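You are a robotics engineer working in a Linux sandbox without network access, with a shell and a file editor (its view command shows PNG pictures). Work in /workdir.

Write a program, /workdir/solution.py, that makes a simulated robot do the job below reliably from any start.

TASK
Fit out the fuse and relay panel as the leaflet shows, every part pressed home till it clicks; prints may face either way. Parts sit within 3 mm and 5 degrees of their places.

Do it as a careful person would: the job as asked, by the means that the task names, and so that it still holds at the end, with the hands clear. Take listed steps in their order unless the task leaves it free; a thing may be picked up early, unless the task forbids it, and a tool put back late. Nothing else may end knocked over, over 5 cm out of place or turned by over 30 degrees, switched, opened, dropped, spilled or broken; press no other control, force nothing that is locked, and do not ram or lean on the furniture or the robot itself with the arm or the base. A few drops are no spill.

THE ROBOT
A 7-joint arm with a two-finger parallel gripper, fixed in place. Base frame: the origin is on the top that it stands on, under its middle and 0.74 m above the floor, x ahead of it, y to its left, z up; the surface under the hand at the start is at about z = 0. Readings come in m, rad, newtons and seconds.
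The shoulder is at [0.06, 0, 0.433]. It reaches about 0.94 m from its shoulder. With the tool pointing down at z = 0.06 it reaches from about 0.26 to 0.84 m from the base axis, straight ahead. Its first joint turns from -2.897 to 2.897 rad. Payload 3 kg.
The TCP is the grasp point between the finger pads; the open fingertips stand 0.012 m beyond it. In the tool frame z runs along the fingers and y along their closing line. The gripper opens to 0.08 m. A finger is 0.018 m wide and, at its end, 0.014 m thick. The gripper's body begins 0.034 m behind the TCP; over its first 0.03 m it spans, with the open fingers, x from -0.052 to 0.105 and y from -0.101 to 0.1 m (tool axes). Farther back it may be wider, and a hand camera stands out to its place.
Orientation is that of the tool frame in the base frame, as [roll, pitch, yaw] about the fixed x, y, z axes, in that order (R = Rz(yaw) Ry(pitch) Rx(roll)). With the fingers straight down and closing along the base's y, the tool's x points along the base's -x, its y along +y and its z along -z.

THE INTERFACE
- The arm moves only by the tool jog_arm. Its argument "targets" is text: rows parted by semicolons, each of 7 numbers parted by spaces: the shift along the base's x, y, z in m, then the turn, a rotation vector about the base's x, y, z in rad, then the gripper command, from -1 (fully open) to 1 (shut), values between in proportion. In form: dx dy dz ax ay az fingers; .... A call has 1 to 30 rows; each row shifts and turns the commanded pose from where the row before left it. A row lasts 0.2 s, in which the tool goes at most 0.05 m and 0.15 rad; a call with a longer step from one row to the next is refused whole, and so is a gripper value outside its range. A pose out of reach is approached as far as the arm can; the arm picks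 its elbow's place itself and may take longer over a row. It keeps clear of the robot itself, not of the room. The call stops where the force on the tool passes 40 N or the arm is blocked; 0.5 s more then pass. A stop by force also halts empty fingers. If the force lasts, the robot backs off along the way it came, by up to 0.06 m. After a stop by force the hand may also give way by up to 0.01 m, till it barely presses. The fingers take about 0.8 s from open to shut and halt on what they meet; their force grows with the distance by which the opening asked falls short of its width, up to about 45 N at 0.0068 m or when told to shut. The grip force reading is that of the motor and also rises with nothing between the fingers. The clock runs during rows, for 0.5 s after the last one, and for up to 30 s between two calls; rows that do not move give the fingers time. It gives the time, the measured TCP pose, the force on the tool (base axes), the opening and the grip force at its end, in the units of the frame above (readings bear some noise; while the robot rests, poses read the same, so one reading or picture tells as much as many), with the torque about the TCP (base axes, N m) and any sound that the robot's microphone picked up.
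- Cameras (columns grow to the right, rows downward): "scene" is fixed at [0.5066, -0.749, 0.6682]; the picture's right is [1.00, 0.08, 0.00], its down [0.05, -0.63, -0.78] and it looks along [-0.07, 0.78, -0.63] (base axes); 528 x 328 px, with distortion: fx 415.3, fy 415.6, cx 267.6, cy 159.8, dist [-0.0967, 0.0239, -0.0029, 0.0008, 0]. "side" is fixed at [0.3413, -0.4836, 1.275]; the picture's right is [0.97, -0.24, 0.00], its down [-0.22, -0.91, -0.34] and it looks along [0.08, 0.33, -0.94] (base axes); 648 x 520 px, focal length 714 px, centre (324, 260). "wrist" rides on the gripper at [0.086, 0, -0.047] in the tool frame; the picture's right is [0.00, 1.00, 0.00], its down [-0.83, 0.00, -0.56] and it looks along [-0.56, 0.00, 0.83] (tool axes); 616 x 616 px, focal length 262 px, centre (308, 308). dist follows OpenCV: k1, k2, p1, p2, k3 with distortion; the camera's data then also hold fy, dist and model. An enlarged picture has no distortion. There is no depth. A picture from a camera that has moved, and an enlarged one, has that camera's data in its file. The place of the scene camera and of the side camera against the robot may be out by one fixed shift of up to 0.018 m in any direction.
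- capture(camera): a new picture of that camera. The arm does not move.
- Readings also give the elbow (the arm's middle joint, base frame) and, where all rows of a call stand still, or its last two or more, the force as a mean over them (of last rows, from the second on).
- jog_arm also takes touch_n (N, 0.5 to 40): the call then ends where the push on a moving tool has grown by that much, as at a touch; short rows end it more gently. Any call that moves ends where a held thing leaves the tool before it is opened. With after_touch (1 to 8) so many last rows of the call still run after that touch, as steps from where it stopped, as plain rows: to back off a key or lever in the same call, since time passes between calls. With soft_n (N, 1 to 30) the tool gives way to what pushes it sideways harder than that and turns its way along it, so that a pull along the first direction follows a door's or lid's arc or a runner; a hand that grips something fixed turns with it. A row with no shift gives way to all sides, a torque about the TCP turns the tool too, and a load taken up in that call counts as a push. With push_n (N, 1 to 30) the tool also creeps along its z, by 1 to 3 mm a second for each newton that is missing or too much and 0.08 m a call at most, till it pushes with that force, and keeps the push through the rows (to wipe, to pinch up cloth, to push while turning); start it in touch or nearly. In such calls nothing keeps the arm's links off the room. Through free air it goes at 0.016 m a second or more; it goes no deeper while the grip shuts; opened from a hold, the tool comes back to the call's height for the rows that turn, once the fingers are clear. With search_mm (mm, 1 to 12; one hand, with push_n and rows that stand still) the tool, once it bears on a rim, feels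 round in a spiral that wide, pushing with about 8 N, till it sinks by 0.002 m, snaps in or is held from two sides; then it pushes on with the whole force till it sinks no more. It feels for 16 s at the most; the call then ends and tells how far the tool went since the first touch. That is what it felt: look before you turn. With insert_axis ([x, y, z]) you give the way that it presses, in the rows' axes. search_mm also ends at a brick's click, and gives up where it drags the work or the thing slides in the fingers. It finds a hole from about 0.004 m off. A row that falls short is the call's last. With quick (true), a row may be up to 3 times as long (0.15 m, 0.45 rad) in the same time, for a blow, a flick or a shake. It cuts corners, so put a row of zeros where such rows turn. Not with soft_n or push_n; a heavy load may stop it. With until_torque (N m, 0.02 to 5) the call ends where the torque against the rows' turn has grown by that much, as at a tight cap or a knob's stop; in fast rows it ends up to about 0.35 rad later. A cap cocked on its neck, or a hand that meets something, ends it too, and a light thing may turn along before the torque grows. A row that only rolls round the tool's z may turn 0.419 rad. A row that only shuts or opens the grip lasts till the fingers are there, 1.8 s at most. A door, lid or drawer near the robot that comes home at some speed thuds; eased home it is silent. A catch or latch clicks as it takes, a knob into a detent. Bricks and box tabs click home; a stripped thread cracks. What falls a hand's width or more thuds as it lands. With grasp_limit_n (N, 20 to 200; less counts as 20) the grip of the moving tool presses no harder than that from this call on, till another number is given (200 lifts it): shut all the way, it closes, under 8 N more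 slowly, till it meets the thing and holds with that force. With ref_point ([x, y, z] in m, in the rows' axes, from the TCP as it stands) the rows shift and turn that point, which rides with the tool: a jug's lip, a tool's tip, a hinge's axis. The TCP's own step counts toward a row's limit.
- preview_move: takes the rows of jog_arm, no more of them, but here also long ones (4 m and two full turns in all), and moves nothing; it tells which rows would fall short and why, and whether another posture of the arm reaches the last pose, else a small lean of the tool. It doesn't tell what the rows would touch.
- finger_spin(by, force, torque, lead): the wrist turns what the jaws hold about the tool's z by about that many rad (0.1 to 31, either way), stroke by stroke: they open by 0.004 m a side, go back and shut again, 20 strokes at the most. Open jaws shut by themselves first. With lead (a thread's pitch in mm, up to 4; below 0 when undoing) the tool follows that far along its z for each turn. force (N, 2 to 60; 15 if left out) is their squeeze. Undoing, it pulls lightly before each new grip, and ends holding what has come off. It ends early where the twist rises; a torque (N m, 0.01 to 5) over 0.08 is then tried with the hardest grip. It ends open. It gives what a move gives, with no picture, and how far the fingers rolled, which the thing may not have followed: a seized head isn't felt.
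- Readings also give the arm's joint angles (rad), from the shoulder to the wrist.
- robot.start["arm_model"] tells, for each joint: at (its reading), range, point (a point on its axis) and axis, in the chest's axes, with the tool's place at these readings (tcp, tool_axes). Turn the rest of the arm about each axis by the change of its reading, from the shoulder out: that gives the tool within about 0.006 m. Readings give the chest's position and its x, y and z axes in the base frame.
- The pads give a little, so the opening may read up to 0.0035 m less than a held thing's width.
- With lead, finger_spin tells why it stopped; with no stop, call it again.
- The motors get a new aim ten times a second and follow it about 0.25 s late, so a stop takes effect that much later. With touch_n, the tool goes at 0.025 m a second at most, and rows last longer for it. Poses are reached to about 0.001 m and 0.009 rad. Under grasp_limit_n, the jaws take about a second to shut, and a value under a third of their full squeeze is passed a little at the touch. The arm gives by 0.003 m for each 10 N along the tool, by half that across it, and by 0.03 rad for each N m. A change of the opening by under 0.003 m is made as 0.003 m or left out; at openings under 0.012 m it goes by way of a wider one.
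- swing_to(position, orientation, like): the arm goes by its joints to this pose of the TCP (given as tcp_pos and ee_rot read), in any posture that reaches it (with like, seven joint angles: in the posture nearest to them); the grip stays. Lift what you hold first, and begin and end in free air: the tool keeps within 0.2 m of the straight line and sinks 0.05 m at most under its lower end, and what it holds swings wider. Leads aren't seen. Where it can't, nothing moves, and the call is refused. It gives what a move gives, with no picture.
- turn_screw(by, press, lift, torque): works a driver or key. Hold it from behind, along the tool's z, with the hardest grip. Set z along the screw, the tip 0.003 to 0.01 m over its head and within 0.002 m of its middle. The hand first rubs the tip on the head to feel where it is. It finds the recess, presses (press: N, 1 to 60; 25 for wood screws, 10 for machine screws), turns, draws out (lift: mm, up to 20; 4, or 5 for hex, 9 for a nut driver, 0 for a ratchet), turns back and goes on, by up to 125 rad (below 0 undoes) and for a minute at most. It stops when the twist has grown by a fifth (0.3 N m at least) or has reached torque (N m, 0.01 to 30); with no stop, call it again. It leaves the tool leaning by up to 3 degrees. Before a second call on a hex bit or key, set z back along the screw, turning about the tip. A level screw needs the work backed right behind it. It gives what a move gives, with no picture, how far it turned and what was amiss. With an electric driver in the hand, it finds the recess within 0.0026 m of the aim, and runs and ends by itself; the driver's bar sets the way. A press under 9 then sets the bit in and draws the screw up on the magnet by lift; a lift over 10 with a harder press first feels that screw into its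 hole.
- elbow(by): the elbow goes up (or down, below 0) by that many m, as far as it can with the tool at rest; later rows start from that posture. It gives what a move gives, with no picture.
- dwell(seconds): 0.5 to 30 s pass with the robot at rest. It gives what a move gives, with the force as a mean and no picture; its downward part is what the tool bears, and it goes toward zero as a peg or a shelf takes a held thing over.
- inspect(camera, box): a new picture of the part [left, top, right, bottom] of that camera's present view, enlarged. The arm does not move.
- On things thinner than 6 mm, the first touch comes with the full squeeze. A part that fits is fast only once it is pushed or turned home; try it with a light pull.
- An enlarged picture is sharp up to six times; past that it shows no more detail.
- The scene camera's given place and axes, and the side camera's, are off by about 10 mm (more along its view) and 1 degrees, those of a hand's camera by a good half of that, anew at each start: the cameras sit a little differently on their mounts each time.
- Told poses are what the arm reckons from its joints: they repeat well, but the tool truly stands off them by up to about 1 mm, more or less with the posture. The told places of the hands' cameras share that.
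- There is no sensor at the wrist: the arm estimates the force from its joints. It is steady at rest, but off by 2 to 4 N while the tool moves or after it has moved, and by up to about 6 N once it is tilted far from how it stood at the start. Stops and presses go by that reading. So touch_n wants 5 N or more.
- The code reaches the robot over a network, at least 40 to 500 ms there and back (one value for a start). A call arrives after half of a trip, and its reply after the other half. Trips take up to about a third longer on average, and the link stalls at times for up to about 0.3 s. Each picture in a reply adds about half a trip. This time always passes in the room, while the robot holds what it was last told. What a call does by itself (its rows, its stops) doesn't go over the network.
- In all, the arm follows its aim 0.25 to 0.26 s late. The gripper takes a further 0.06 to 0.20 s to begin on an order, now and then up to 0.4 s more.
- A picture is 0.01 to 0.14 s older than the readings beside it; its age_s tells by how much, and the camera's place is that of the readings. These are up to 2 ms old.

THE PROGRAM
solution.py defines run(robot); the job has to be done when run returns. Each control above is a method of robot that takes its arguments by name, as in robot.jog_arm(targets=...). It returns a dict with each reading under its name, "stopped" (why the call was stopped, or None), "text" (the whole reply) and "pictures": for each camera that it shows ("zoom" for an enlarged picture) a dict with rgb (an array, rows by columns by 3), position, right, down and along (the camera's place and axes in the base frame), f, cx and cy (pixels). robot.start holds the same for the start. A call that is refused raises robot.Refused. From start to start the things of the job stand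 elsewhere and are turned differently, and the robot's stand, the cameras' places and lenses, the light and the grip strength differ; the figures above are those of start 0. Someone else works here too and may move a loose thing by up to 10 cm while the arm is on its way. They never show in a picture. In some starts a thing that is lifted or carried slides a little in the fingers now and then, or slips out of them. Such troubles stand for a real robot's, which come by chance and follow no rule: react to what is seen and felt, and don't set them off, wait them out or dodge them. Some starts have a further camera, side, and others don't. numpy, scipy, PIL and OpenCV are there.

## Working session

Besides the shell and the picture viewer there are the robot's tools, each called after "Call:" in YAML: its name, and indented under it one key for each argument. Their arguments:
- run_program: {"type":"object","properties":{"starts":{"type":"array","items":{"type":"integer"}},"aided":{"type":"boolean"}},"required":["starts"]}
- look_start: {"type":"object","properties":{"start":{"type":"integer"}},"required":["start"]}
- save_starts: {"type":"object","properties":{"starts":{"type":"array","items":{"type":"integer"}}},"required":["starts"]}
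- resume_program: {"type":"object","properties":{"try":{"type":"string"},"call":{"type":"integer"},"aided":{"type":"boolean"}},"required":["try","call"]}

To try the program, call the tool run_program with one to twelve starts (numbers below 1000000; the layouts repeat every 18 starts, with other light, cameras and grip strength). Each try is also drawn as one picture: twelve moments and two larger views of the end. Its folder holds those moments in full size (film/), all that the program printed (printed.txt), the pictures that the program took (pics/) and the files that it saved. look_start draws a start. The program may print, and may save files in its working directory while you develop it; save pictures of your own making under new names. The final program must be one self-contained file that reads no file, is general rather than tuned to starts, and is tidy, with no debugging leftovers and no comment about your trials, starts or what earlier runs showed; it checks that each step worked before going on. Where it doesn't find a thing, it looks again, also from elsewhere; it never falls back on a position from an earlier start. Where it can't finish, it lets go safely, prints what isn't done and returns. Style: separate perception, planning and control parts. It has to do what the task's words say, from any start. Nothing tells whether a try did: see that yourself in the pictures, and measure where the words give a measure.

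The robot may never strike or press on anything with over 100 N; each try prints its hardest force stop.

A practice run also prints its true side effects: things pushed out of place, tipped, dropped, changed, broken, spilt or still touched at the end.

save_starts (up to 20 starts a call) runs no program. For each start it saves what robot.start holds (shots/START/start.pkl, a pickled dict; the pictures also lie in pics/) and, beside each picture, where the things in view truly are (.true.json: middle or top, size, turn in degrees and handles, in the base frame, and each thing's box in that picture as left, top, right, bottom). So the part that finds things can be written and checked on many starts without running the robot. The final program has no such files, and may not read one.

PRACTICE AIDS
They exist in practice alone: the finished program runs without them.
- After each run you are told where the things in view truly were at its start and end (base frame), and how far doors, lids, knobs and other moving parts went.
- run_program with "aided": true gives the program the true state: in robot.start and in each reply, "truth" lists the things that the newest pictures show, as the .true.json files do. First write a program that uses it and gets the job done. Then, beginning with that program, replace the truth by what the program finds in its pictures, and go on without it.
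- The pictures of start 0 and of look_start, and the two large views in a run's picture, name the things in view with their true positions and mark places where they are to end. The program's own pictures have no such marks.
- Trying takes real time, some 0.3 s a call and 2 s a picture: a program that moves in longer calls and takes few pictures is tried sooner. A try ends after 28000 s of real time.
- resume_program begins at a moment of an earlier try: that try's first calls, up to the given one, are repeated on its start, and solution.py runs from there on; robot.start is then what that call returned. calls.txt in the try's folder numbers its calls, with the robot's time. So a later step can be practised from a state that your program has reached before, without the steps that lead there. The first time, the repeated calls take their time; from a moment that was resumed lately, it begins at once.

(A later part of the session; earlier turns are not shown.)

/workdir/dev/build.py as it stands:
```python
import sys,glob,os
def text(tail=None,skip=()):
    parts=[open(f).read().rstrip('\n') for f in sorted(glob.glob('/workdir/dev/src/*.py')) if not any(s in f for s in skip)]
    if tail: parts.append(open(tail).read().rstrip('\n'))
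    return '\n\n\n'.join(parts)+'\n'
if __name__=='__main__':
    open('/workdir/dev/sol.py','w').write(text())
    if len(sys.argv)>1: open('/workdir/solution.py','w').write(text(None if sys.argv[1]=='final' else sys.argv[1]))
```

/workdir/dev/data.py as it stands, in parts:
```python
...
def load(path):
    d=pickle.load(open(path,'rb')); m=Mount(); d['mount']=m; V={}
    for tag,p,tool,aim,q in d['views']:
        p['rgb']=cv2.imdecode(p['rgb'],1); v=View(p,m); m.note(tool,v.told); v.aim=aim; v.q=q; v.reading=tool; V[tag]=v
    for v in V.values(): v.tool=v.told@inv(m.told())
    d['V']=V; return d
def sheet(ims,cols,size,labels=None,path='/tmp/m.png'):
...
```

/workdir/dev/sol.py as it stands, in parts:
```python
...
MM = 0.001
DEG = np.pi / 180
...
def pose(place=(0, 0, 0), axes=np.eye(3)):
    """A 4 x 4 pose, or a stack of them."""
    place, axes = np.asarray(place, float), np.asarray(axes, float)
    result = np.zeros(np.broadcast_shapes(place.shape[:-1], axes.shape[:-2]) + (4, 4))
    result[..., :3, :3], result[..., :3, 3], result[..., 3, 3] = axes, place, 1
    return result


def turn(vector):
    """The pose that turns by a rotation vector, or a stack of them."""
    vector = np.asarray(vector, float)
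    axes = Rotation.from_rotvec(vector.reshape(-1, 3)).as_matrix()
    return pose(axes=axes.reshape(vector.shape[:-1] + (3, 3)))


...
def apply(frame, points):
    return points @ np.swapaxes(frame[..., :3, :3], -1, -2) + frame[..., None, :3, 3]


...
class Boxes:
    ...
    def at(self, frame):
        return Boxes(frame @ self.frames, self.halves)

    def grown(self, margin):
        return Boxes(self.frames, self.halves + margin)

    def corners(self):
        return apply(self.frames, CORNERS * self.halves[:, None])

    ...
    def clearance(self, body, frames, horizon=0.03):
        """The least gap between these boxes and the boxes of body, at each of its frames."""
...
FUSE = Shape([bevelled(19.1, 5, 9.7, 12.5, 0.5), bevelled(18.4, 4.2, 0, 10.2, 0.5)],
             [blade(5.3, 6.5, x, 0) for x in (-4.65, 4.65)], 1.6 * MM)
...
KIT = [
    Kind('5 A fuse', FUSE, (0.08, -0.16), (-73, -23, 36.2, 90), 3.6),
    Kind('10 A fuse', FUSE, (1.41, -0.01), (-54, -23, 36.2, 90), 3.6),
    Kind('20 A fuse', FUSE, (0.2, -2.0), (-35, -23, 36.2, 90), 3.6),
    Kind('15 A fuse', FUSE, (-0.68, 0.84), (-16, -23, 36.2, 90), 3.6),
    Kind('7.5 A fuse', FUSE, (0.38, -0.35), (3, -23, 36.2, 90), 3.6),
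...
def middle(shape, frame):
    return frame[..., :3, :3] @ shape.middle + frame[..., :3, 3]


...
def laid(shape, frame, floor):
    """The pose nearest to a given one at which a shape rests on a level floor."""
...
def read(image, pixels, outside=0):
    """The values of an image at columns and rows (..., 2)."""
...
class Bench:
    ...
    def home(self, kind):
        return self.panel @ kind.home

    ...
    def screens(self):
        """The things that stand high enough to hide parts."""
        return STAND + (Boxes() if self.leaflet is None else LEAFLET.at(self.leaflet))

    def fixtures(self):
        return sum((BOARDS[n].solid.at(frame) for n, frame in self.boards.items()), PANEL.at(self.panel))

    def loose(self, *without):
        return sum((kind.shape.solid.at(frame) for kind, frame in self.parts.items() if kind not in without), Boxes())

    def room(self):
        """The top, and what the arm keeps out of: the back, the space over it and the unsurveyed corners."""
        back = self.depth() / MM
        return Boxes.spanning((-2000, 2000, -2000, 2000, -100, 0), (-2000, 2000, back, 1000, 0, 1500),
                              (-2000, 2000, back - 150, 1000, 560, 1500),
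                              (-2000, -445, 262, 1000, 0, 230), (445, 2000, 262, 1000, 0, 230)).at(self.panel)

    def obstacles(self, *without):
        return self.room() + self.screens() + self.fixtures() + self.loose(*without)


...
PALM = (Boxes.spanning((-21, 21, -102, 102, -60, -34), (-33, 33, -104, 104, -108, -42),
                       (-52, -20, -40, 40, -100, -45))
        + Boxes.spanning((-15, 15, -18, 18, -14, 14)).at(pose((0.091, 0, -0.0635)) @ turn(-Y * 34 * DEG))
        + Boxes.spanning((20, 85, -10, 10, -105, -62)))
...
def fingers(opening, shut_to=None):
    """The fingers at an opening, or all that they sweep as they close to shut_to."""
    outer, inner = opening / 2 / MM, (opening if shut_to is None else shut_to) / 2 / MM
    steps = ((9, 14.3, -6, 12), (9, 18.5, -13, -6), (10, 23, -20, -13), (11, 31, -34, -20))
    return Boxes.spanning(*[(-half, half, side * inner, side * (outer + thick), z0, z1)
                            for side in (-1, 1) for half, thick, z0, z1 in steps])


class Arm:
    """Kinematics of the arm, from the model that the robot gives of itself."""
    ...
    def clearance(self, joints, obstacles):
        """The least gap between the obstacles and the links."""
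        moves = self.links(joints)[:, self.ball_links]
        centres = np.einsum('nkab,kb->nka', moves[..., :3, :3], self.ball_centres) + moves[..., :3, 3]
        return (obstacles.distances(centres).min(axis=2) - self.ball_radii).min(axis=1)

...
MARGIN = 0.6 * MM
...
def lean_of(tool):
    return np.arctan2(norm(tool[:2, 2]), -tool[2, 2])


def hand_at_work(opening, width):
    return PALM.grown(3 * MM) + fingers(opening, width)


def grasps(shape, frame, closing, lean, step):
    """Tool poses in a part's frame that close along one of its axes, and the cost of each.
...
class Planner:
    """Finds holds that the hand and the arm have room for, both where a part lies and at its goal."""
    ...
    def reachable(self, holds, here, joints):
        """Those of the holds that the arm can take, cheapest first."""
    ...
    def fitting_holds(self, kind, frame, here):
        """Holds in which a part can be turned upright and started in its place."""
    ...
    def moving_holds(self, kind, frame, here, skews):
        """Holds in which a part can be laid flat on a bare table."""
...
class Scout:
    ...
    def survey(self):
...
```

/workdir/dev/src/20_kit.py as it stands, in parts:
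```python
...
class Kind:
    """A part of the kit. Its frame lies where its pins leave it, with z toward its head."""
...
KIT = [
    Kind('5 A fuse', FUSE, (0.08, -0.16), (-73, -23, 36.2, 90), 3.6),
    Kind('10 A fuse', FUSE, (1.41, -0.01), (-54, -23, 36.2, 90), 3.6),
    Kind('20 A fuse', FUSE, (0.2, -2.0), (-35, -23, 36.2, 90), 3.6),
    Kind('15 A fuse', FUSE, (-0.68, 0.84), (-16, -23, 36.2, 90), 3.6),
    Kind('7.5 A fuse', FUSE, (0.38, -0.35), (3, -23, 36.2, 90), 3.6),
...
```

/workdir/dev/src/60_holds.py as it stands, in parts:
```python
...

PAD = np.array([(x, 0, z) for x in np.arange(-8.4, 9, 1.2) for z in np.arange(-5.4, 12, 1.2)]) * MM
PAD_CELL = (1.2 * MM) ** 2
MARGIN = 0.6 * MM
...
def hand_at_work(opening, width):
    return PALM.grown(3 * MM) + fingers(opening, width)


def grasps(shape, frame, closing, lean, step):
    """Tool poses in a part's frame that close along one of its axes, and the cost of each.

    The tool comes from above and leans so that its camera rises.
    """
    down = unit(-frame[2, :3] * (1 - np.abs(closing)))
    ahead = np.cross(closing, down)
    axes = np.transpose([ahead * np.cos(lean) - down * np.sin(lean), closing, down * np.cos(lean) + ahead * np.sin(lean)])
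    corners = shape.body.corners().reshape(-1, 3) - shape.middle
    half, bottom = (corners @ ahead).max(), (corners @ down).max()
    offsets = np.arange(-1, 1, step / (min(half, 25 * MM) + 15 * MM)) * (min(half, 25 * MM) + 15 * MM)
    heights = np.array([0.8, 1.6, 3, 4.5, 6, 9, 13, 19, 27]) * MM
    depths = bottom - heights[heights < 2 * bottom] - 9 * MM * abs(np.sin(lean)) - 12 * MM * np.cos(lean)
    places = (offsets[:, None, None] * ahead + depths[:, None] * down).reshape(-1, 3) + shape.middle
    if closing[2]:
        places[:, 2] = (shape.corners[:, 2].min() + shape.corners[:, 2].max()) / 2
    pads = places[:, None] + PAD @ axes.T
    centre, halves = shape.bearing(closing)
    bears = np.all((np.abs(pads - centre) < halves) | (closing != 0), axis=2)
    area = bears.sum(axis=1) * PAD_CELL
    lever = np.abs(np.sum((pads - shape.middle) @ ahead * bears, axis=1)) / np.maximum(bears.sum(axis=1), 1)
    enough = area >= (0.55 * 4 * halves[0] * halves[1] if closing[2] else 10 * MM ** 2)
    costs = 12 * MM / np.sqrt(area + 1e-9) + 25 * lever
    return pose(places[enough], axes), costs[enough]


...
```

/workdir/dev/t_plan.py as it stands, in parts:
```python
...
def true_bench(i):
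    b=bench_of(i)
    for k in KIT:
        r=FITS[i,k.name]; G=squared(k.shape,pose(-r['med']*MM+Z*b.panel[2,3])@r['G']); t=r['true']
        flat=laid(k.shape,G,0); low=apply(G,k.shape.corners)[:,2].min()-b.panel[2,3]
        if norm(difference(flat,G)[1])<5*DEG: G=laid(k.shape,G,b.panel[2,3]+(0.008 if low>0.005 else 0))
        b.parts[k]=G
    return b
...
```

View /workdir/start0/pics/000_side.png

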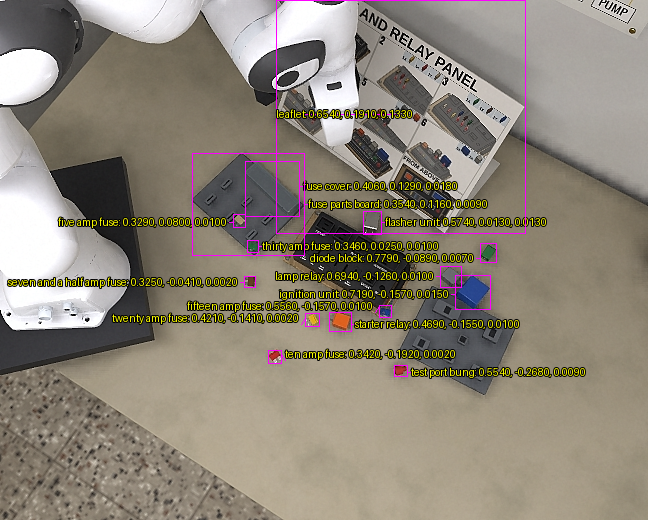

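```bash
cd /workdir; python3 dev/build.py; cat > /tmp/dbg.py <<'E'
import sys; sys.path.insert(0,'/workdir/dev')
from t_plan import *
i=0
start=pickle.load(open(glob.glob(f'/workdir/runs/01[56]_start{i}/survey.pkl')[0],'rb'))['start']; arm=Arm(start); q=np.array(start['joint angles'])
b=true_bench(i); P=Planner(arm,b)
for n in range(4):
    k=KIT[n]
    rest=laid(FUSE,pose((0.3,-0.3,0.003))@turn(X*np.pi/2),0)
    hs=P.fitting_holds(k,rest,b.room()[:1])
    print(k.name,[(round(lean_of(h.tool)/DEG),round(h.cost,2),(h.local[:3,3]/MM).round(1), (inv(b.panel)@h.goal@h.local)[0,2].round(1)) for h in hs])
    if n==1:
        there=b.obstacles(k)
        closing=np.cross(np.round(rest[2,:3]),Z)
        local,costs=grasps(FUSE,rest,closing,52*DEG,MM)
        ok=b.room()[:1].clearance(hand_at_work(0.0191+0.004,0.0191),rest@local,0.005)>=MARGIN
        local,costs=local[ok],costs[ok]
        for yaw in (0,np.pi):
            goal=pose(Z*k.proud)@b.home(k)@turn(Z*yaw)
            hand=hand_at_work(0.0191+0.004,0.0191)
            for l,c in list(zip(local,costs))[:14]:
                g=np.array([[there[[m]].clearance(hand[[j]],(goal@l)[None],0.005)[0] for m in range(len(there))] for j in range(len(hand))])
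                j,m=np.unravel_index(g.argmin(),g.shape)
                print(yaw,(l[:3,3]/MM).round(1),round(c,2),j,m,(g.min()/MM).round(2),(apply(inv(b.panel),there.frames[m:m+1,:3,3])[0]/MM).round())
    b.parts[k]=b.home(k)
E
OMP_NUM_THREADS=1 python3 /tmp/dbg.py
```

```text
5 A fuse [(47, np.float64(2.94), array([ 0. , 13. , 11.1]), np.float64(0.7)), (50, np.float64(3.57), array([ 0. , 13.7, 11.2]), np.float64(0.6))]
10 A fuse []
20 A fuse []
15 A fuse [(50, np.float64(3.62), array([ 0. , 13.6, 13.2]), np.float64(-0.6))]
```

```bash
cd /workdir; sed -i 's/52\*DEG,MM)/50*DEG,MM)/; s/if n==1:/if n in (1,3):/' /tmp/dbg.py; OMP_NUM_THREADS=1 python3 /tmp/dbg.py | cut -c1-150 | head -70
```

```text
5 A fuse [(47, np.float64(2.94), array([ 0. , 13. , 11.1]), np.float64(0.7)), (50, np.float64(3.57), array([ 0. , 13.7, 11.2]), np.float64(0.6))]
10 A fuse []
0 [ 0.  13.5 14.2] 3.89 9 38 -0.0 [-73. -23.  47.]
0 [ 0.  13.6 13.2] 3.62 9 38 -0.0 [-73. -23.  47.]
0 [ 0.  13.6 12.2] 3.6 9 12 -0.34 [-26. -23.  19.]
0 [ 0.  13.7 11.2] 3.57 9 12 -1.34 [-26. -23.  19.]
0 [ 0.  13.7 10.2] 3.55 5 12 -2.34 [-26. -23.  19.]
0 [ 0.  13.7  9.2] 3.79 9 12 -3.34 [-26. -23.  19.]
0 [ 0.  13.8  8.2] 3.82 9 12 -3.45 [-26. -23.  19.]
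0 [ 0.  13.8  7.2] 3.84 9 12 -3.45 [-26. -23.  19.]
0 [ 0.  13.9  6.2] 3.87 9 11 -4.03 [-0.  0. 18.]
3.141592653589793 [ 0.  13.5 14.2] 3.89 3 17 -9.93 [ 52. -20.  23.]
3.141592653589793 [ 0.  13.6 13.2] 3.62 3 17 -10.2 [ 52. -20.  23.]
3.141592653589793 [ 0.  13.6 12.2] 3.6 3 11 -10.69 [-0.  0. 18.]
3.141592653589793 [ 0.  13.7 11.2] 3.57 3 11 -11.69 [-0.  0. 18.]
3.141592653589793 [ 0.  13.7 10.2] 3.55 3 11 -12.69 [-0.  0. 18.]
3.141592653589793 [ 0.  13.7  9.2] 3.79 3 11 -13.69 [-0.  0. 18.]
3.141592653589793 [ 0.  13.8  8.2] 3.82 3 11 -14.69 [-0.  0. 18.]
3.141592653589793 [ 0.  13.8  7.2] 3.84 3 11 -15.69 [-0.  0. 18.]
3.141592653589793 [ 0.  13.9  6.2] 3.87 3 11 -16.69 [-0.  0. 18.]
20 A fuse []
15 A fuse [(50, np.float64(3.62), array([ 0. , 13.6, 13.2]), np.float64(-0.6))]
0 [ 0.  13.5 14.2] 3.89 9 46 -0.0 [-35. -23.  47.]
0 [ 0.  13.6 13.2] 3.62 9 46 -0.0 [-35. -23.  47.]
0 [ 0.  13.6 12.2] 3.6 5 12 -0.34 [-26. -23.  19.]
0 [ 0.  13.7 11.2] 3.57 5 12 -1.34 [-26. -23.  19.]
0 [ 0.  13.7 10.2] 3.55 5 12 -2.34 [-26. -23.  19.]
0 [ 0.  13.7  9.2] 3.79 5 12 -3.34 [-26. -23.  19.]
0 [ 0.  13.8  8.2] 3.82 9 12 -3.45 [-26. -23.  19.]
0 [ 0.  13.8  7.2] 3.84 9 12 -3.45 [-26. -23.  19.]
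0 [ 0.  13.9  6.2] 3.87 5 11 -4.03 [-0.  0. 18.]
3.141592653589793 [ 0.  13.5 14.2] 3.89 3 11 1.26 [-0.  0. 18.]
3.141592653589793 [ 0.  13.6 13.2] 3.62 5 12 0.66 [-26. -23.  19.]
3.141592653589793 [ 0.  13.6 12.2] 3.6 9 12 -0.34 [-26. -23.  19.]
3.141592653589793 [ 0.  13.7 11.2] 3.57 9 12 -1.34 [-26. -23.  19.]
3.141592653589793 [ 0.  13.7 10.2] 3.55 5 12 -2.34 [-26. -23.  19.]
3.141592653589793 [ 0.  13.7  9.2] 3.79 5 12 -3.34 [-26. -23.  19.]
3.141592653589793 [ 0.  13.8  8.2] 3.82 5 12 -3.45 [-26. -23.  19.]
3.141592653589793 [ 0.  13.8  7.2] 3.84 5 12 -3.45 [-26. -23.  19.]
3.141592653589793 [ 0.  13.9  6.2] 3.87 5 11 -4.03 [-0.  0. 18.]
```

```bash
cd /workdir; python3 - <<'E'
import re
p='dev/src/20_kit.py'; s=open(p).read()
a="""    Kind('5 A fuse', FUSE, (0.08, -0.16), (-73, -23, 36.2, 90), 3.6),
    Kind('10 A fuse', FUSE, (1.41, -0.01), (-54, -23, 36.2, 90), 3.6),
    Kind('20 A fuse', FUSE, (0.2, -2.0), (-35, -23, 36.2, 90), 3.6),
"""
assert a in s
open(p,'w').write(s.replace('90), 3.6)','90), 4)'))
p='dev/src/60_holds.py'; s=open(p).read()
s=s.replace("""PAD = np.array([(x, 0, z) for x in np.arange(-8.4, 9, 1.2) for z in np.arange(-5.4, 12, 1.2)]) * MM
PAD_CELL = (1.2 * MM) ** 2""","""PAD = np.array([(x, 0, z) for x in np.arange(-8.625, 9, 0.75) for z in np.arange(-5.625, 12, 0.75)]) * MM
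PAD_CELL = (0.75 * MM) ** 2""")
s=s.replace("return PALM.grown(3 * MM) + fingers(opening, width)","return PALM.grown(np.array([[3], [3], [0.8], [3], [3]]) * MM) + fingers(opening, width)")
s=s.replace("enough = area >= (0.55 * 4 * halves[0] * halves[1] if closing[2] else 10 * MM ** 2)","enough = area >= (0.55 * 4 * halves[0] * halves[1] if closing[2] else 8 * MM ** 2)")
open(p,'w').write(s)
p='dev/t_plan.py'; s=open(p).read()
s=s.replace("    for k in KIT:\n        h=P.fit","    for k in [KIT[n] for n in (2,1,0,3,4,5,6,7,8,9,10,11,12)]:\n        h=P.fit")
open(p,'w').write(s)
E
python3 dev/build.py; cd dev; OMP_NUM_THREADS=1 python3 t_plan.py | cut -c1-150
```

```text
 0 M1.7    F4.6/44 M3.8    M4.0    M1.7    F4.8/52 F1.5/ 0 M1.2    M0.9    M0.9    M0.9    F3.0/50 F2.9/52 8s
      5 A fuse closing [-0. -0. -1.] lean 2 3.8
      15 A fuse closing [-1. -0. -0.] lean 0 4.0
 1 ------- F4.6/44 M2.4    F3.8/52 M4.7    F4.0/47 F1.2/ 0 M0.7    M3.3    F1.9/44 M0.7    M4.0    F4.7/44 7s
      20 A fuse NONE [126. 296.  10.] [0.   1.   0.04]
      7.5 A fuse closing [1. 0. 0.] lean 52 4.7
      lamp relay closing [0. 0. 1.] lean 0 3.3
 2 ------- M2.1    M1.7    F4.2/52 F4.4/44 F4.9/44 F2.0/10 F3.0/44 M0.9    F1.7/47 F1.4/44 M2.5    M1.8    6s
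      20 A fuse NONE [534. 239.   3.] [0.   1.   0.04]
 3 M1.7    ------- M2.4    M3.1    M2.8    M1.7    F0.9/ 0 F2.2/44 M0.7    F1.6/44 F1.8/44 F2.9/44 M3.5    7s
      10 A fuse NONE [339. 236.  10.] [-0.    1.    0.04]
      15 A fuse closing [1. 0. 0.] lean 0 3.1
      test port bung closing [0. 0. 1.] lean 15 3.5
 4 M1.7    M1.7    F3.8/47 M5.2    M2.4    M1.7    M3.5    M1.1    M1.2    M3.4    M0.7    M0.9    M2.4    10s
      15 A fuse closing [1. 0. 0.] lean 30 5.2
      fuse cover closing [0. 1. 0.] lean 42 3.5
      flasher unit closing [0. 0. 1.] lean 15 3.4
 5 M2.3    M2.4    M1.7    M3.6    ------- ------- F1.7/30 M2.2    M0.9    F1.4/44 M0.7    M1.6    M1.8    9s
      15 A fuse closing [-1. -0. -0.] lean 15 3.6
      7.5 A fuse NONE [341. 207.   6.] [ 0.  0. -1.]
      30 A fuse NONE [156. 121.   2.] [0.   1.   0.04]
 6 M1.7    ------- F4.3/47 M3.4    M4.6    F4.0/52 ------- F1.7/44 M3.1    F1.3/52 M0.9    F2.9/50 F2.7/52 8s
      10 A fuse NONE [298.   1.   2.] [0.   1.   0.04]
      15 A fuse closing [-1. -0. -0.] lean 15 3.4
      7.5 A fuse closing [1. 0. 0.] lean 10 4.6
 7 ------- F4.8/52 M4.5    F3.5/52 M3.3    M1.7    M3.4    M1.2    M0.7    M2.7    M0.7    M5.4    M4.7    13s
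      20 A fuse NONE [150. 225.   3.] [0.   1.   0.04]
      5 A fuse closing [1. 0. 0.] lean 15 4.5
      7.5 A fuse closing [-1. -0. -0.] lean 0 3.3
 8 M1.7    M1.7    M5.2    M1.7    M2.4    M2.4    F1.3/15 F2.0/44 M2.5    M1.1    M3.6    M2.0    M3.3    10s
      5 A fuse closing [1. 0. 0.] lean 30 5.2
      ignition unit closing [-0. -0. -1.] lean 30 3.6
      test port bung closing [-0. -0. -1.] lean 0 3.3
 9 M1.7    M1.7    F4.0/44 F3.4/52 M2.4    ------- F1.6/15 M1.4    M2.8    M0.9    M0.9    M1.4    F4.2/44 9s
      30 A fuse NONE [534. -36.   6.] [-0.  0. -1.]
10 M3.8    F4.2/44 ------- M1.7    F3.5/52 ------- F0.9/ 0 F2.4/44 F5.1/44 F2.2/52 M1.0    M1.1    M2.0    7s
      20 A fuse closing [-0. -0. -1.] lean 2 3.8
      5 A fuse NONE [539. 255.   2.] [-0.    1.    0.04]
      30 A fuse NONE [467. 400.   6.] [0.47 0.88 0.06]
11 ------- M1.7    M1.7    M2.2    M1.7    M1.7    F1.0/ 7 M1.9    F4.2/50 M3.3    F1.7/47 F2.9/52 M1.8    7s
      20 A fuse NONE [405. 387.   3.] [0.   1.   0.04]
      flasher unit closing [0. 0. 1.] lean 15 3.3
12 M1.7    F5.4/44 M1.7    M1.7    M1.7    M3.4    F2.2/45 M0.7    M0.9    M0.7    M0.7    M3.7    M1.8    10s
      30 A fuse closing [-1. -0. -0.] lean 15 3.4
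      diode block closing [-0. -0. -1.] lean 0 3.7
13 F4.2/47 M1.7    F4.8/47 M2.4    F5.6/44 M2.4    F2.5/15 M3.4    F4.4/50 F2.9/44 F1.8/44 F3.3/44 M1.8    5s
      starter relay closing [0. 0. 1.] lean 15 3.4
14 M1.7    M4.6    M1.7    ------- M1.7    M1.7    F1.7/15 F2.9/52 M1.1    F1.8/44 F1.9/52 M0.9    F2.8/52 6s
      10 A fuse closing [1. 0. 0.] lean 52 4.6
      15 A fuse NONE [ 189. -395.    2.] [-0.    1.    0.04]
15 F3.6/47 ------- M3.7    M1.7    F4.5/52 M1.7    F1.4/ 0 M0.9    M0.9    M1.0    M1.1    F2.7/52 M1.8    8s
      10 A fuse NONE [788. 368.   2.] [-0.    1.    0.04]
      5 A fuse closing [1. 0. 0.] lean 30 3.7
16 M1.7    M1.7    M2.4    M1.9    ------- M1.9    F1.0/ 0 M3.4    M1.5    M2.4    M0.9    M0.9    M1.8    10s
      7.5 A fuse NONE [204. 152.   2.] [0.   1.   0.04]
      starter relay closing [0. 0. 1.] lean 15 3.4
17 M1.7    M4.4    M1.7    M3.4    M1.7    ------- F1.3/15 F3.4/44 M0.7    F1.3/52 F1.8/50 M1.1    M1.8    8s
      10 A fuse closing [-1. -0. -0.] lean 0 4.4
      15 A fuse closing [-1. -0. -0.] lean 0 3.4
      30 A fuse NONE [-22. 258.   2.] [-0.    1.    0.04]
```

```bash
cd /workdir; cat > /tmp/dbg.py <<'E'
import sys; sys.path.insert(0,'/workdir/dev')
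from t_plan import *
ORD=[KIT[n] for n in (2,1,0,3,4,5,6,7,8,9,10,11,12)]
cases=[(1,'20 A'),(2,'20 A'),(3,'10 A'),(5,'7.5'),(5,'30 A'),(6,'10 A'),(6,'fuse c'),(7,'20 A'),(9,'30 A'),(10,'5 A'),(10,'30 A'),(11,'20 A'),(14,'15 A'),(15,'10 A'),(16,'7.5'),(17,'30 A')]
ims=[];lab=[]
for i,nm in cases:
    start=pickle.load(open(glob.glob(f'/workdir/runs/01[56]_start{i}/survey.pkl')[0],'rb'))['start']; arm=Arm(start); q=np.array(start['joint angles'])
    b=true_bench(i); P=Planner(arm,b)
    k=[k for k in KIT if k.name.startswith(nm)][0]
    fr=b.parts[k]
    here=b.obstacles(k); out=[]
    for skews in ((0,), (-15 * DEG, 15 * DEG), (-30 * DEG, 30 * DEG)):
        hs=P.moving_holds(k,fr,here,skews); r=P.reachable(hs,here,q) if hs else []
        out.append((len(hs),len(r)))
    here2=b.obstacles(*KIT); hs=P.moving_holds(k,fr,here2,(0,))
    print(i,nm,out,'without parts',len(hs),len(P.reachable(hs,here2,q)) if hs else 0,(middle(k.shape,inv(b.panel)@fr)/MM).round())
    im=np.full((300,300,3),255,np.uint8); c=middle(k.shape,fr)
    for bx,col in ((b.screens(),(200,200,200)),(b.fixtures(),(90,90,90)),(b.loose(k),(0,0,255)),(k.shape.solid.at(fr),(255,0,0))):
        for cs in bx.corners():
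            p=((cs[:,:2]-c[:2])*[1,-1]*1500+150).astype(np.int32); cv2.polylines(im,[cv2.convexHull(p)],True,col,1)
    ims.append(im); lab.append(f'{i} {nm}')
sheet(ims,4,300,lab)
E
OMP_NUM_THREADS=1 python3 /tmp/dbg.py; grep -n "def sheet" -A12 dev/data.py
```

```text
1 20 A [(0, 0), (0, 0), (0, 0)] without parts 0 0 [-274.  -33.   10.]
2 20 A [(0, 0), (0, 0), (0, 0)] without parts 0 0 [-46. -71.   2.]
3 10 A [(0, 0), (0, 0), (0, 0)] without parts 0 0 [-112.  -45.   10.]
5 7.5 [(0, 0), (0, 0), (0, 0)] without parts 0 0 [-109.  -72.    6.]
5 30 A [(0, 0), (0, 0), (0, 0)] without parts 0 0 [-294. -158.    2.]
6 10 A [(0, 0), (0, 0), (0, 0)] without parts 0 0 [-189. -119.    2.]
6 fuse c [(0, 0), (0, 0), (0, 0)] without parts 0 0 [ 7. 81. 14.]
7 20 A [(0, 0), (0, 0), (0, 0)] without parts 0 0 [-350. -105.    2.]
9 30 A [(0, 0), (0, 0), (0, 0)] without parts 0 0 [-47.  71.   6.]
10 5 A [(0, 0), (0, 0), (0, 0)] without parts 0 0 [-10. -74.   2.]
10 30 A [(0, 0), (0, 0), (0, 0)] without parts 0 0 [-83.  71.   6.]
11 20 A [(0, 0), (0, 0), (0, 0)] without parts 0 0 [-95. 107.   2.]
14 15 A [(0, 0), (0, 0), (2, 2)] without parts 0 0 [ -5. -90.   2.]
15 10 A [(14, 0), (28, 0), (27, 0)] without parts 14 0 [-269.  166.    2.]
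16 7.5 [(0, 0), (0, 0), (0, 0)] without parts 0 0 [-297.  -29.    2.]
17 30 A [(0, 0), (0, 0), (0, 0)] without parts 0 0 [-372.  -20.    2.]
11:def sheet(ims,cols,size,labels=None,path='/tmp/m.png'):
12-    out=[]
13-    for k,im in enumerate(ims):
14-        im=np.clip(np.nan_to_num(im),0,255).astype(np.uint8)
15-        if im.ndim==2: im=np.dstack([im]*3)
16-        s=size/im.shape[1]; im=cv2.resize(im,None,fx=s,fy=s,interpolation=cv2.INTER_AREA if s<1 else cv2.INTER_CUBIC)
17-        if labels: cv2.putText(im,str(labels[k]),(2,12),0,0.45,(255,0,0),1)
18-        out.append(im)
19-    H=max(i.shape[0] for i in out); W=max(i.shape[1] for i in out); rows=(len(out)+cols-1)//cols
20-    S=np.zeros((rows*H,cols*W,3),np.uint8)
21-    for k,im in enumerate(out): S[k//cols*H:k//cols*H+im.shape[0],k%cols*W:k%cols*W+im.shape[1]]=im
22-    cv2.imwrite(path,S[...,::-1])
23-def path_of(i): return sorted(glob.glob(f'/workdir/runs/01[234]_start{i}/data.pkl'))[-1]
```

View /tmp/m.png

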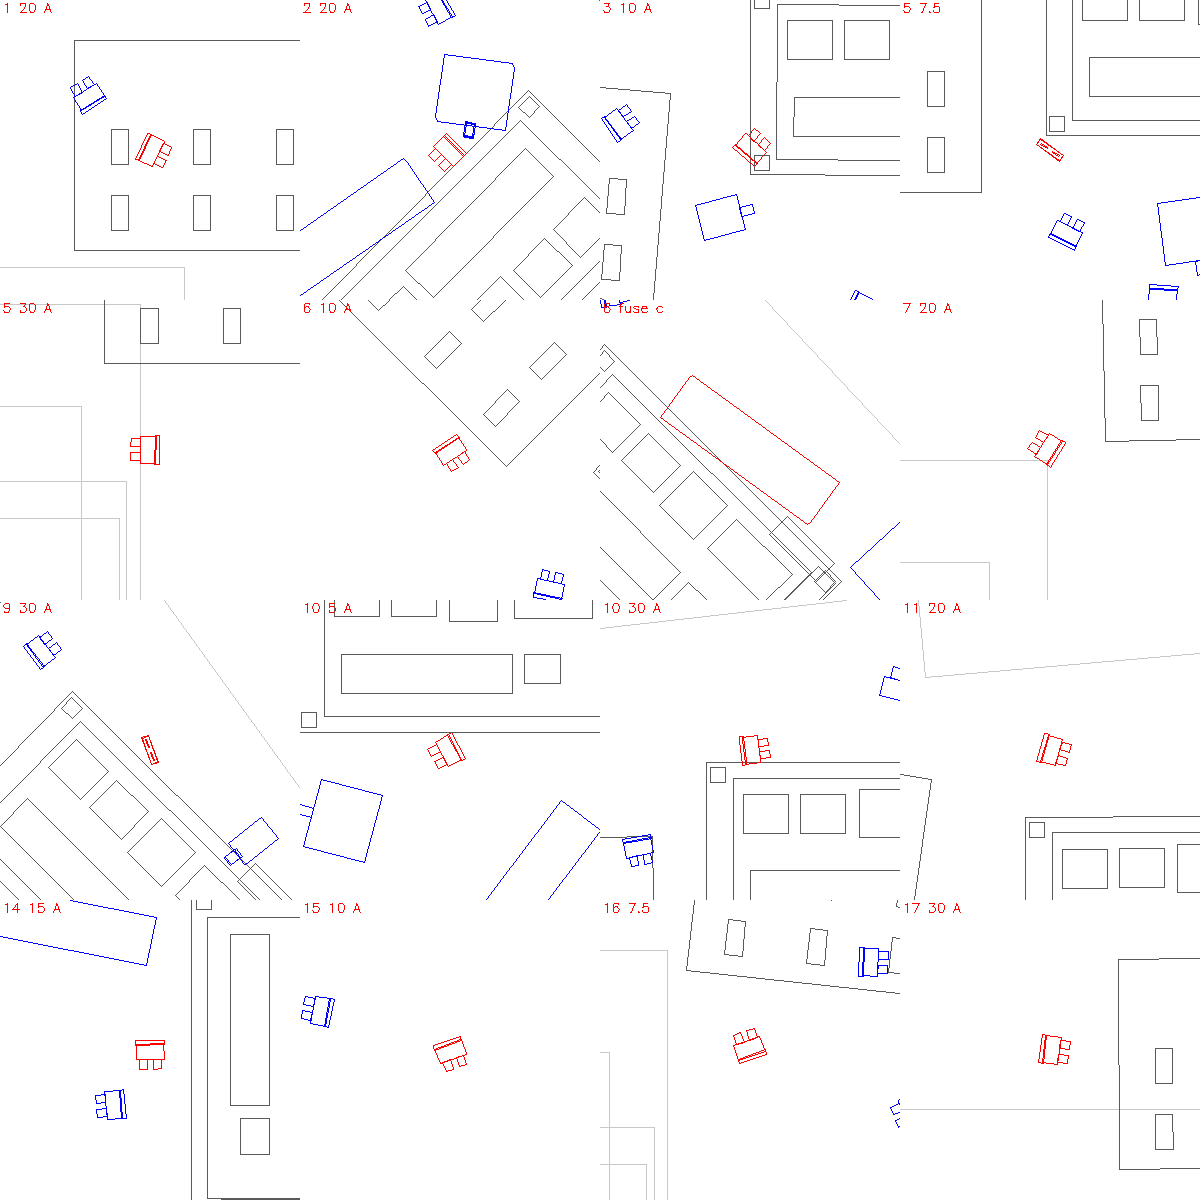

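```bash
cd /workdir; sed -n 1,10p dev/data.py; sed -n 23,80p dev/data.py; cat dev/t_cand.py; ls /tmp/cand*
```

```text
import sys; sys.path.insert(0,'/workdir/dev')
from sol import *
import pickle,glob,time,os
np.set_printoptions(suppress=True,linewidth=200,precision=3)
def load(path):
    d=pickle.load(open(path,'rb')); m=Mount(); d['mount']=m; V={}
    for tag,p,tool,aim,q in d['views']:
        p['rgb']=cv2.imdecode(p['rgb'],1); v=View(p,m); m.note(tool,v.told); v.aim=aim; v.q=q; v.reading=tool; V[tag]=v
    for v in V.values(): v.tool=v.told@inv(m.told())
    d['V']=V; return d
def path_of(i): return sorted(glob.glob(f'/workdir/runs/01[234]_start{i}/data.pkl'))[-1]
def truth_of(i,d):
    th={t['name']:t for t in d['start']['truth']}
    for n,t in d['truth'].items(): th.setdefault(n,t)
    return th
def get(i):
    d=load(path_of(i)); P,E=pickle.load(open('/workdir/dev/cal.pkl','rb'))[i]; d['mount'].error=E; d['panel']=P; d['th']=truth_of(i,d); return d
TRUE=['five amp fuse','ten amp fuse','twenty amp fuse','fifteen amp fuse','seven and a half amp fuse','thirty amp fuse','fuse cover','starter relay','lamp relay','flasher unit','ignition unit','diode block','test port bung']
def table_of(d):
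    g=Grid(d['panel'],0.35,0.15,0.004); V=d['V']
    return np.nanmedian(np.concatenate([V[k].sample(V[k].tone(),g.points).reshape(-1,3) for k in V if k.startswith('mid')]),0)[1:]
def overlay(v,shape,F,half=None,size=300,colour=(0,255,0)):
    c=apply(F,shape.middle[None])[0]; px=v.project(c); r=(half or norm(shape.size)/2+0.009)/v.pixel_size(c); s=size/(2*r)
    M=np.array([[s,0,size/2-s*px[0]],[0,s,size/2-s*px[1]]]); im=cv2.warpAffine(v.rgb,M,(size,size),flags=cv2.INTER_CUBIC)
    p,a,x,rim,pin=shape.edges(apply(inv(F),v.eye[None])[0]); q=v.project(apply(F,p))*s+M[:,2]
    for (u,w),r_,p_ in zip(q,rim,pin): cv2.circle(im,(int(u*16),int(w*16)),14,(255,0,255) if p_ else colour if r_ else (0,255,255),-1,cv2.LINE_AA,4)
    return im
def centre_of(shape,F):
    c=shape.solid.corners().reshape(-1,3); return apply(F,((c.min(0)+c.max(0))/2)[None])[0]
from sv import *
out={}
for i in map(int,sys.argv[2:]):
    d=survey(i); b=bench_of(i); tiles=d['tiles']; mask(tiles,b.screens().grown(0.003)+PANEL.at(b.panel).grown(-0.002)); t=time.time(); s=''
    for k,name in zip(KIT,TRUE):
        C=candidates(k,b.table,tiles,b.panel,ZONE,b.fixtures()); G=FITS[i,k.name]['G']; c=middle(k.shape,G)
        C=[(x[0]*x[2],*x[1:],norm(middle(k.shape,x[1])-c)) for x in C]; out[i,k.name]=C
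        ok=[x for x in C if x[4]<0.012]; bad=[x for x in C if x[4]>0.02 and min(norm(middle(k.shape,x[1])-middle(o.shape,FITS[i,o.name]['G']))-0.3*o.shape.size.max() for o in KIT)>0.008]
        s+=' %s %.2f/%.2f'%(k.name[:4].replace(' ',''),ok[0][0] if ok else 0,bad[0][0] if bad else 0)+('*' if not ok or (bad and bad[0][0]>ok[0][0]) else ' ')
    print('%2d %.0fs'%(i,time.time()-t),s,flush=True)
pickle.dump(out,open(f'/tmp/cand{sys.argv[1]}.pkl','wb'))
/tmp/canda.pkl
/tmp/candb.pkl
```

```bash
cd /workdir; tail -45 dev/collect2.py; cat dev/exp_tip.py | tail -50; grep -h "heard\|stopped\|touch" runs/0*/printed.txt | sort | uniq -c | sort -rn | head -20
```

```text
import pickle, time, os, resource
LOG = open('log.txt', 'w'); T0 = time.time()
np.set_printoptions(suppress=True, linewidth=200, precision=4)
cv2.setNumThreads(1)
def log(*a): print('[%4.0f %4.0f]' % (time.time() - T0, time.process_time()), *a, file=LOG, flush=True)
def pack(v):
    return dict(rgb=cv2.imencode('.png', v.rgb)[1], told=v.told, focal=v.focal, centre=v.centre, tool=v.tool, opening=v.opening)
def run(robot):
    d = Driver(robot); arm = Arm(robot.start); s = Scout(d, arm)
    tr = s.travel
    def travel(*a):
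        try: tr(*a)
        except Trouble as e: log('travel trouble', e); raise
    s.travel = travel
    log('start', os.cpu_count(), os.uname().nodename)
    s.survey()
    log('done', s.cal[1], len(s.cal[0]), len(s.wide), resource.getrusage(0).ru_maxrss)
    pickle.dump(dict(wide=[pack(v) for v in s.wide], tiles=[pack(v) for v in s.tiles], cal=[pack(v) for v in s.cal[0]], error=d.mount.error, told=d.mount.told(), panel=s.bench.panel, start=dict(robot.start)), open('survey.pkl', 'wb'))
import pickle, time, os, resource
LOG = open('log.txt', 'w'); T0 = time.time()
np.set_printoptions(suppress=True, linewidth=200, precision=4)
cv2.setNumThreads(1)
def log(*a): print('[%4.0f %4.0f]' % (time.time() - T0, time.process_time()), *a, file=LOG, flush=True)
def pack(v):
    return dict(rgb=cv2.imencode('.png', v.rgb)[1], told=v.told, focal=v.focal, centre=v.centre, tool=v.tool, opening=v.opening)
def tool_at(p, lean_heading, tilt):
    R = turn(Z*lean_heading) @ turn(Y*tilt) @ pose(axes=np.array([[-1,0,0],[0,1,0],[0,0,-1.]]))
    return pose(p) @ R
def run(robot):
    d = Driver(robot); arm = Arm(robot.start); s = Scout(d, arm)
    d.grip(0.025)
    obs = STAND + Boxes.spanning((-2000,2000,-2000,2000,-100,0))
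    for head, tilts in ((np.pi, (0, 12, 25, 38, 50, -12, -25, 0)), (np.pi*0.6, (0, 25, 50)), (-np.pi*0.7, (0, 25, 50))):
        for tilt in tilts:
            T = tool_at([0.43,-0.33,0.045], head, tilt*DEG)
            c = best_posture(arm, T[None], np.zeros(1), s.hand(), obs, d.joints, margin=0.005)
            if c is None: log('no posture', head, tilt); continue
            up = pose(Z*0.1)@T
            q,_ = arm.solve(up[None], c[1][None])
            try: s.travel(up, q[0], obs+Boxes.spanning((250,900,-220,900,0,60)))
            except Trouble as e: log(e); continue
            d.glide(pose(-Z*0.022)@T)
            f0 = d.force.copy()
            d.glide(pose(-Z*0.04)@T, step=0.001, touch_n=6)
            z1, f1 = d.tool[2,3], d.force.copy()
            txt = d.reply['text']
            shift, spin = difference(d.tool, T)
            log('head %.0f tilt %d z %.2f box %.2f'%(head/DEG, tilt, z1*1000, 9*abs(np.sin(tilt*DEG))+12*np.cos(tilt*DEG)), 'f', f0, f1, 'spin', spin/DEG, 'cam-side up' if T[2,0]>0 else '', d.reply['stopped'])
            d.glide(up)
    log(txt)
      4 stopped in row 13: the force on the tool changed by as much as was asked; the commanded pose now lies on the row's line, as far along as the tool got
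      1 stopped in row 8: the force on the tool changed by as much as was asked; the commanded pose now lies on the row's line, as far along as the tool got
      1 stopped in row 11: the force on the tool changed by as much as was asked; the commanded pose now lies on the row's line, as far along as the tool got
      1 stopped in row 10: the force on the tool changed by as much as was asked; the commanded pose now lies on the row's line, as far along as the tool got
      1 starter_2 {'t': 70.7, 'tcp_pos': [0.4621, -0.1747, 0.0926], 'ee_rot': [-3.138, 0.255, 1.226], 'ft_force': [-0.4, -1.1, -0.5], 'ft_torque': [0.23, -0.05, 0.04], 'grip_width': 0.08, 'stopped': None}
      1 starter_1 {'t': 65.9, 'tcp_pos': [0.488, -0.148, 0.0933], 'ee_rot': [-3.14, 0.26, -2.793], 'ft_force': [0.4, -3.0, 0.2], 'ft_torque': [0.19, 0.04, 0.17], 'grip_width': 0.08, 'stopped': None}
      1 starter_0 {'t': 62.5, 'tcp_pos': [0.4998, -0.2087, 0.0692], 'ee_rot': [-3.138, -0.299, 2.096], 'ft_force': [0.1, -1.2, -1.5], 'ft_torque': [0.23, 0.06, 0.06], 'grip_width': 0.08, 'stopped': None}
      1 rboard_2 {'t': 108.0, 'tcp_pos': [0.6862, -0.2292, 0.124], 'ee_rot': [-3.142, 0.084, -2.618], 'ft_force': [0.4, -1.7, 0.9], 'ft_torque': [0.19, 0.06, 0.07], 'grip_width': 0.08, 'stopped': None}
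      1 rboard_1 {'t': 103.5, 'tcp_pos': [0.6733, -0.2455, 0.1253], 'ee_rot': [-3.14, 0.171, 1.916], 'ft_force': [0.5, -1.8, 1.8], 'ft_torque': [0.23, 0.05, -0.03], 'grip_width': 0.08, 'stopped': None}
      1 rboard_0 {'t': 99.9, 'tcp_pos': [0.7234, -0.2574, 0.1113], 'ee_rot': [-3.141, -0.267, 2.794], 'ft_force': [0.2, -0.3, -2.1], 'ft_torque': [0.22, 0.08, -0.04], 'grip_width': 0.08, 'stopped': None}
      1 panel9 {'t': 47.9, 'tcp_pos': [0.4687, -0.0669, 0.1507], 'ee_rot': [3.138, 0.433, 2.895], 'ft_force': [0.9, -3.1, 0.8], 'ft_torque': [0.19, 0.27, 0.17], 'grip_width': 0.08, 'stopped': None}
      1 panel9 {'t': 36.0, 'tcp_pos': [0.4692, -0.0676, 0.1508], 'ee_rot': [-3.138, 0.431, 2.899], 'ft_force': [4.3, -2.0, 0.8], 'ft_torque': [0.35, 0.37, -0.15], 'grip_width': 0.0801, 'stopped': None}
      1 panel9 {'t': 34.4, 'tcp_pos': [0.4699, -0.067, 0.1509], 'ee_rot': [3.142, 0.436, 2.901], 'ft_force': [-2.2, -0.4, -0.6], 'ft_torque': [0.12, -0.17, -0.12], 'grip_width': 0.08, 'stopped': None}
      1 panel8 {'t': 41.6, 'tcp_pos': [0.5166, -0.0993, 0.178], 'ee_rot': [-3.141, 0.17, -0.944], 'ft_force': [-0.2, -1.6, -0.7], 'ft_torque': [0.18, 0.04, -0.02], 'grip_width': 0.08, 'stopped': None}
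      1 panel8 {'t': 31.0, 'tcp_pos': [0.517, -0.0996, 0.1785], 'ee_rot': [-3.141, 0.17, -0.948], 'ft_force': [0.5, 0.4, -2.1], 'ft_torque': [0.02, 0.04, 0.07], 'grip_width': 0.0801, 'stopped': None}
      1 panel8 {'t': 29.6, 'tcp_pos': [0.5175, -0.099, 0.1791], 'ee_rot': [3.141, 0.169, -0.946], 'ft_force': [-0.4, 1.6, 0.1], 'ft_torque': [-0.22, 0.15, -0.07], 'grip_width': 0.08, 'stopped': None}
      1 panel7 {'t': 43.2, 'tcp_pos': [0.4925, -0.0458, 0.1704], 'ee_rot': [-3.142, -0.009, -0.763], 'ft_force': [0.3, -3.8, 0.1], 'ft_torque': [0.46, 0.06, 0.04], 'grip_width': 0.08, 'stopped': None}
      1 panel7 {'t': 33.2, 'tcp_pos': [0.4983, -0.0743, 0.1776], 'ee_rot': [-3.142, -0.003, 1.149], 'ft_force': [0.0, -3.7, 0.2], 'ft_torque': [0.57, -0.07, 0.05], 'grip_width': 0.08, 'stopped': None}
      1 panel7 {'t': 24.1, 'tcp_pos': [0.498, -0.0738, 0.1775], 'ee_rot': [3.142, -0.005, 1.148], 'ft_force': [1.6, -1.3, -1.2], 'ft_torque': [0.23, 0.11, -0.07], 'grip_width': 0.0801, 'stopped': None}
      1 panel7 {'t': 23.0, 'tcp_pos': [0.4988, -0.0737, 0.1776], 'ee_rot': [3.141, 0.002, 1.148], 'ft_force': [-0.1, -0.4, 0.7], 'ft_torque': [0.03, -0.02, -0.09], 'grip_width': 0.08, 'stopped': None}
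```

```bash
cd /workdir; grep -n "def \|zoom\|inspect\|dist\|toward" dev/collect.py | tail -25 | cut -c1-220; grep -h -B3 -A3 "heard" runs/0*/printed.txt | cut -c1-250 | head -24; tail -8 runs/017_start0/log.txt | cut -c1-250; ls runs/017_start0; head -5 runs/017_start0/calls.txt | cut -c1-200
```

```text
3:def log(*a): print(*a, file=LOG, flush=True)
4:def run(robot):
7:    def learn(reply):
9:    cap, ins = robot.capture, robot.inspect
11:        def __getattr__(s, k): return getattr(robot, k)
12:        def capture(s, **k):
14:        def inspect(s, **k):
15:            r = ins(**k); learn(r); s.last = r['pictures']['zoom']; return r
17:    def keep(tag):
22:    def travel(goal, q, obstacles):
32:    def visit(place, toward, dist, obstacles, roll=None):
33:        goals, costs = lookouts(place, toward, dist, d.mount.true(), roll)
40:    visit(panel[:3, 3], Z, 0.43, slab); d.look(); keep('wide0'); d.zoom(panel[:3, 3], 0.22); keep('mid0')
52:        if visit(P(x, -0.02), Z, 0.43, obstacles): d.look(); keep('wide%d' % (i + 1)); d.zoom(P(x, -0.02), 0.22); keep('mid%d' % (i + 1))
55:    for i, (tx, ty, dist, roll) in enumerate([(0, 0, 0.19, 0), (0.6, -0.2, 0.2, 1.6), (0, -0.65, 0.3, 1.0), (0, -0.1, 0.33, -0.5), (-0.6, -0.2, 0.2, -1.6), (0, -0.6, 0.18, -2.5)]):
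56:        if visit(P(0, -0.015, 0.035), unit(panel[:3, :3] @ [tx, ty, 1]), dist, obstacles, out + np.pi + roll):
57:            d.zoom(P(0, -0.015, 0.035), 0.105); keep('cal%d' % i)
64:                d.zoom(c, 0.08 if 'cover' in t['name'] else 0.055); keep('%s/%d' % (t['name'], k))
grip_width: 0.025
finger_force: 0.1
joint angles: [-1.213, 0.951, 0.258, 1.95, 0.824, 0.843, 0.438]
elbow: [0.1861, -0.277, 0.5519]
joints allow a turn about the tool's z of: [1.745, -5.061]
chest position: [-0.0, -0.0, 0.4333]
chest axes: [[1.0, 0.0, 0.0], [0.0, 1.0, 0.0], [0.0, 0.0, 1.0]]
stopped in row 12: the force on the tool changed by as much as was asked; the commanded pose now lies on the row's line, as far along as the tool got
calls.txt
film
film.png
log.txt
pics
printed.txt
solution.py
1 1.7 s jog_arm
2 3.9 s swing_to
3 6.1 s swing_to
4 8.1 s jog_arm
5 11.6 s jog_arm
```

```bash
cd /workdir; sed -n 58,70p dev/collect.py | cut -c1-220; grep -rl "heard" runs/*/*.txt | head; grep -rh "heard" runs/*/*.txt | cut -c1-300 | head -5; grep -n -i "heard\|snap" runs/0*/solution.py | head -5 | cut -c1-200
```

```text
    parts = [t for t in truth.values() if max(t['size']) < 0.13 and t['size'][2] < 0.06]
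    parts.sort(key=lambda t: apply(inv(panel), np.array([t['centre']]))[0, 0])
    for k, lean in enumerate([(0, 0), (0.45, -0.35), (-0.45, -0.35)]):
        for t in (parts if k % 2 == 0 else parts[::-1]):
            c = np.array(t['centre'])
            if visit(c, unit(panel[:3, :3] @ [*lean, 1]), 0.24, obstacles):
                d.zoom(c, 0.08 if 'cover' in t['name'] else 0.055); keep('%s/%d' % (t['name'], k))
    data['truth'] = truth
    pickle.dump(data, open('data.pkl', 'wb'))
runs/011_start0/log.txt
press -2 107.5 [0.462, -0.0265, 0.0623] [-3.14, -0.002, -0.785] F [-3.3, -5.1, 7.5] T [0.45, -0.09, 0.16] w 0.0 34.0 ['heard: snap']
runs/012_start0/solution.py:506:        heard = [line for line in reply['text'].splitlines() if line.startswith('heard')]
runs/012_start0/solution.py:507:        self.clicks += any('snap' in line or 'click' in line for line in heard)
runs/013_start1/solution.py:506:        heard = [line for line in reply['text'].splitlines() if line.startswith('heard')]
runs/013_start1/solution.py:507:        self.clicks += any('snap' in line or 'click' in line for line in heard)
runs/013_start10/solution.py:506:        heard = [line for line in reply['text'].splitlines() if line.startswith('heard')]
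```

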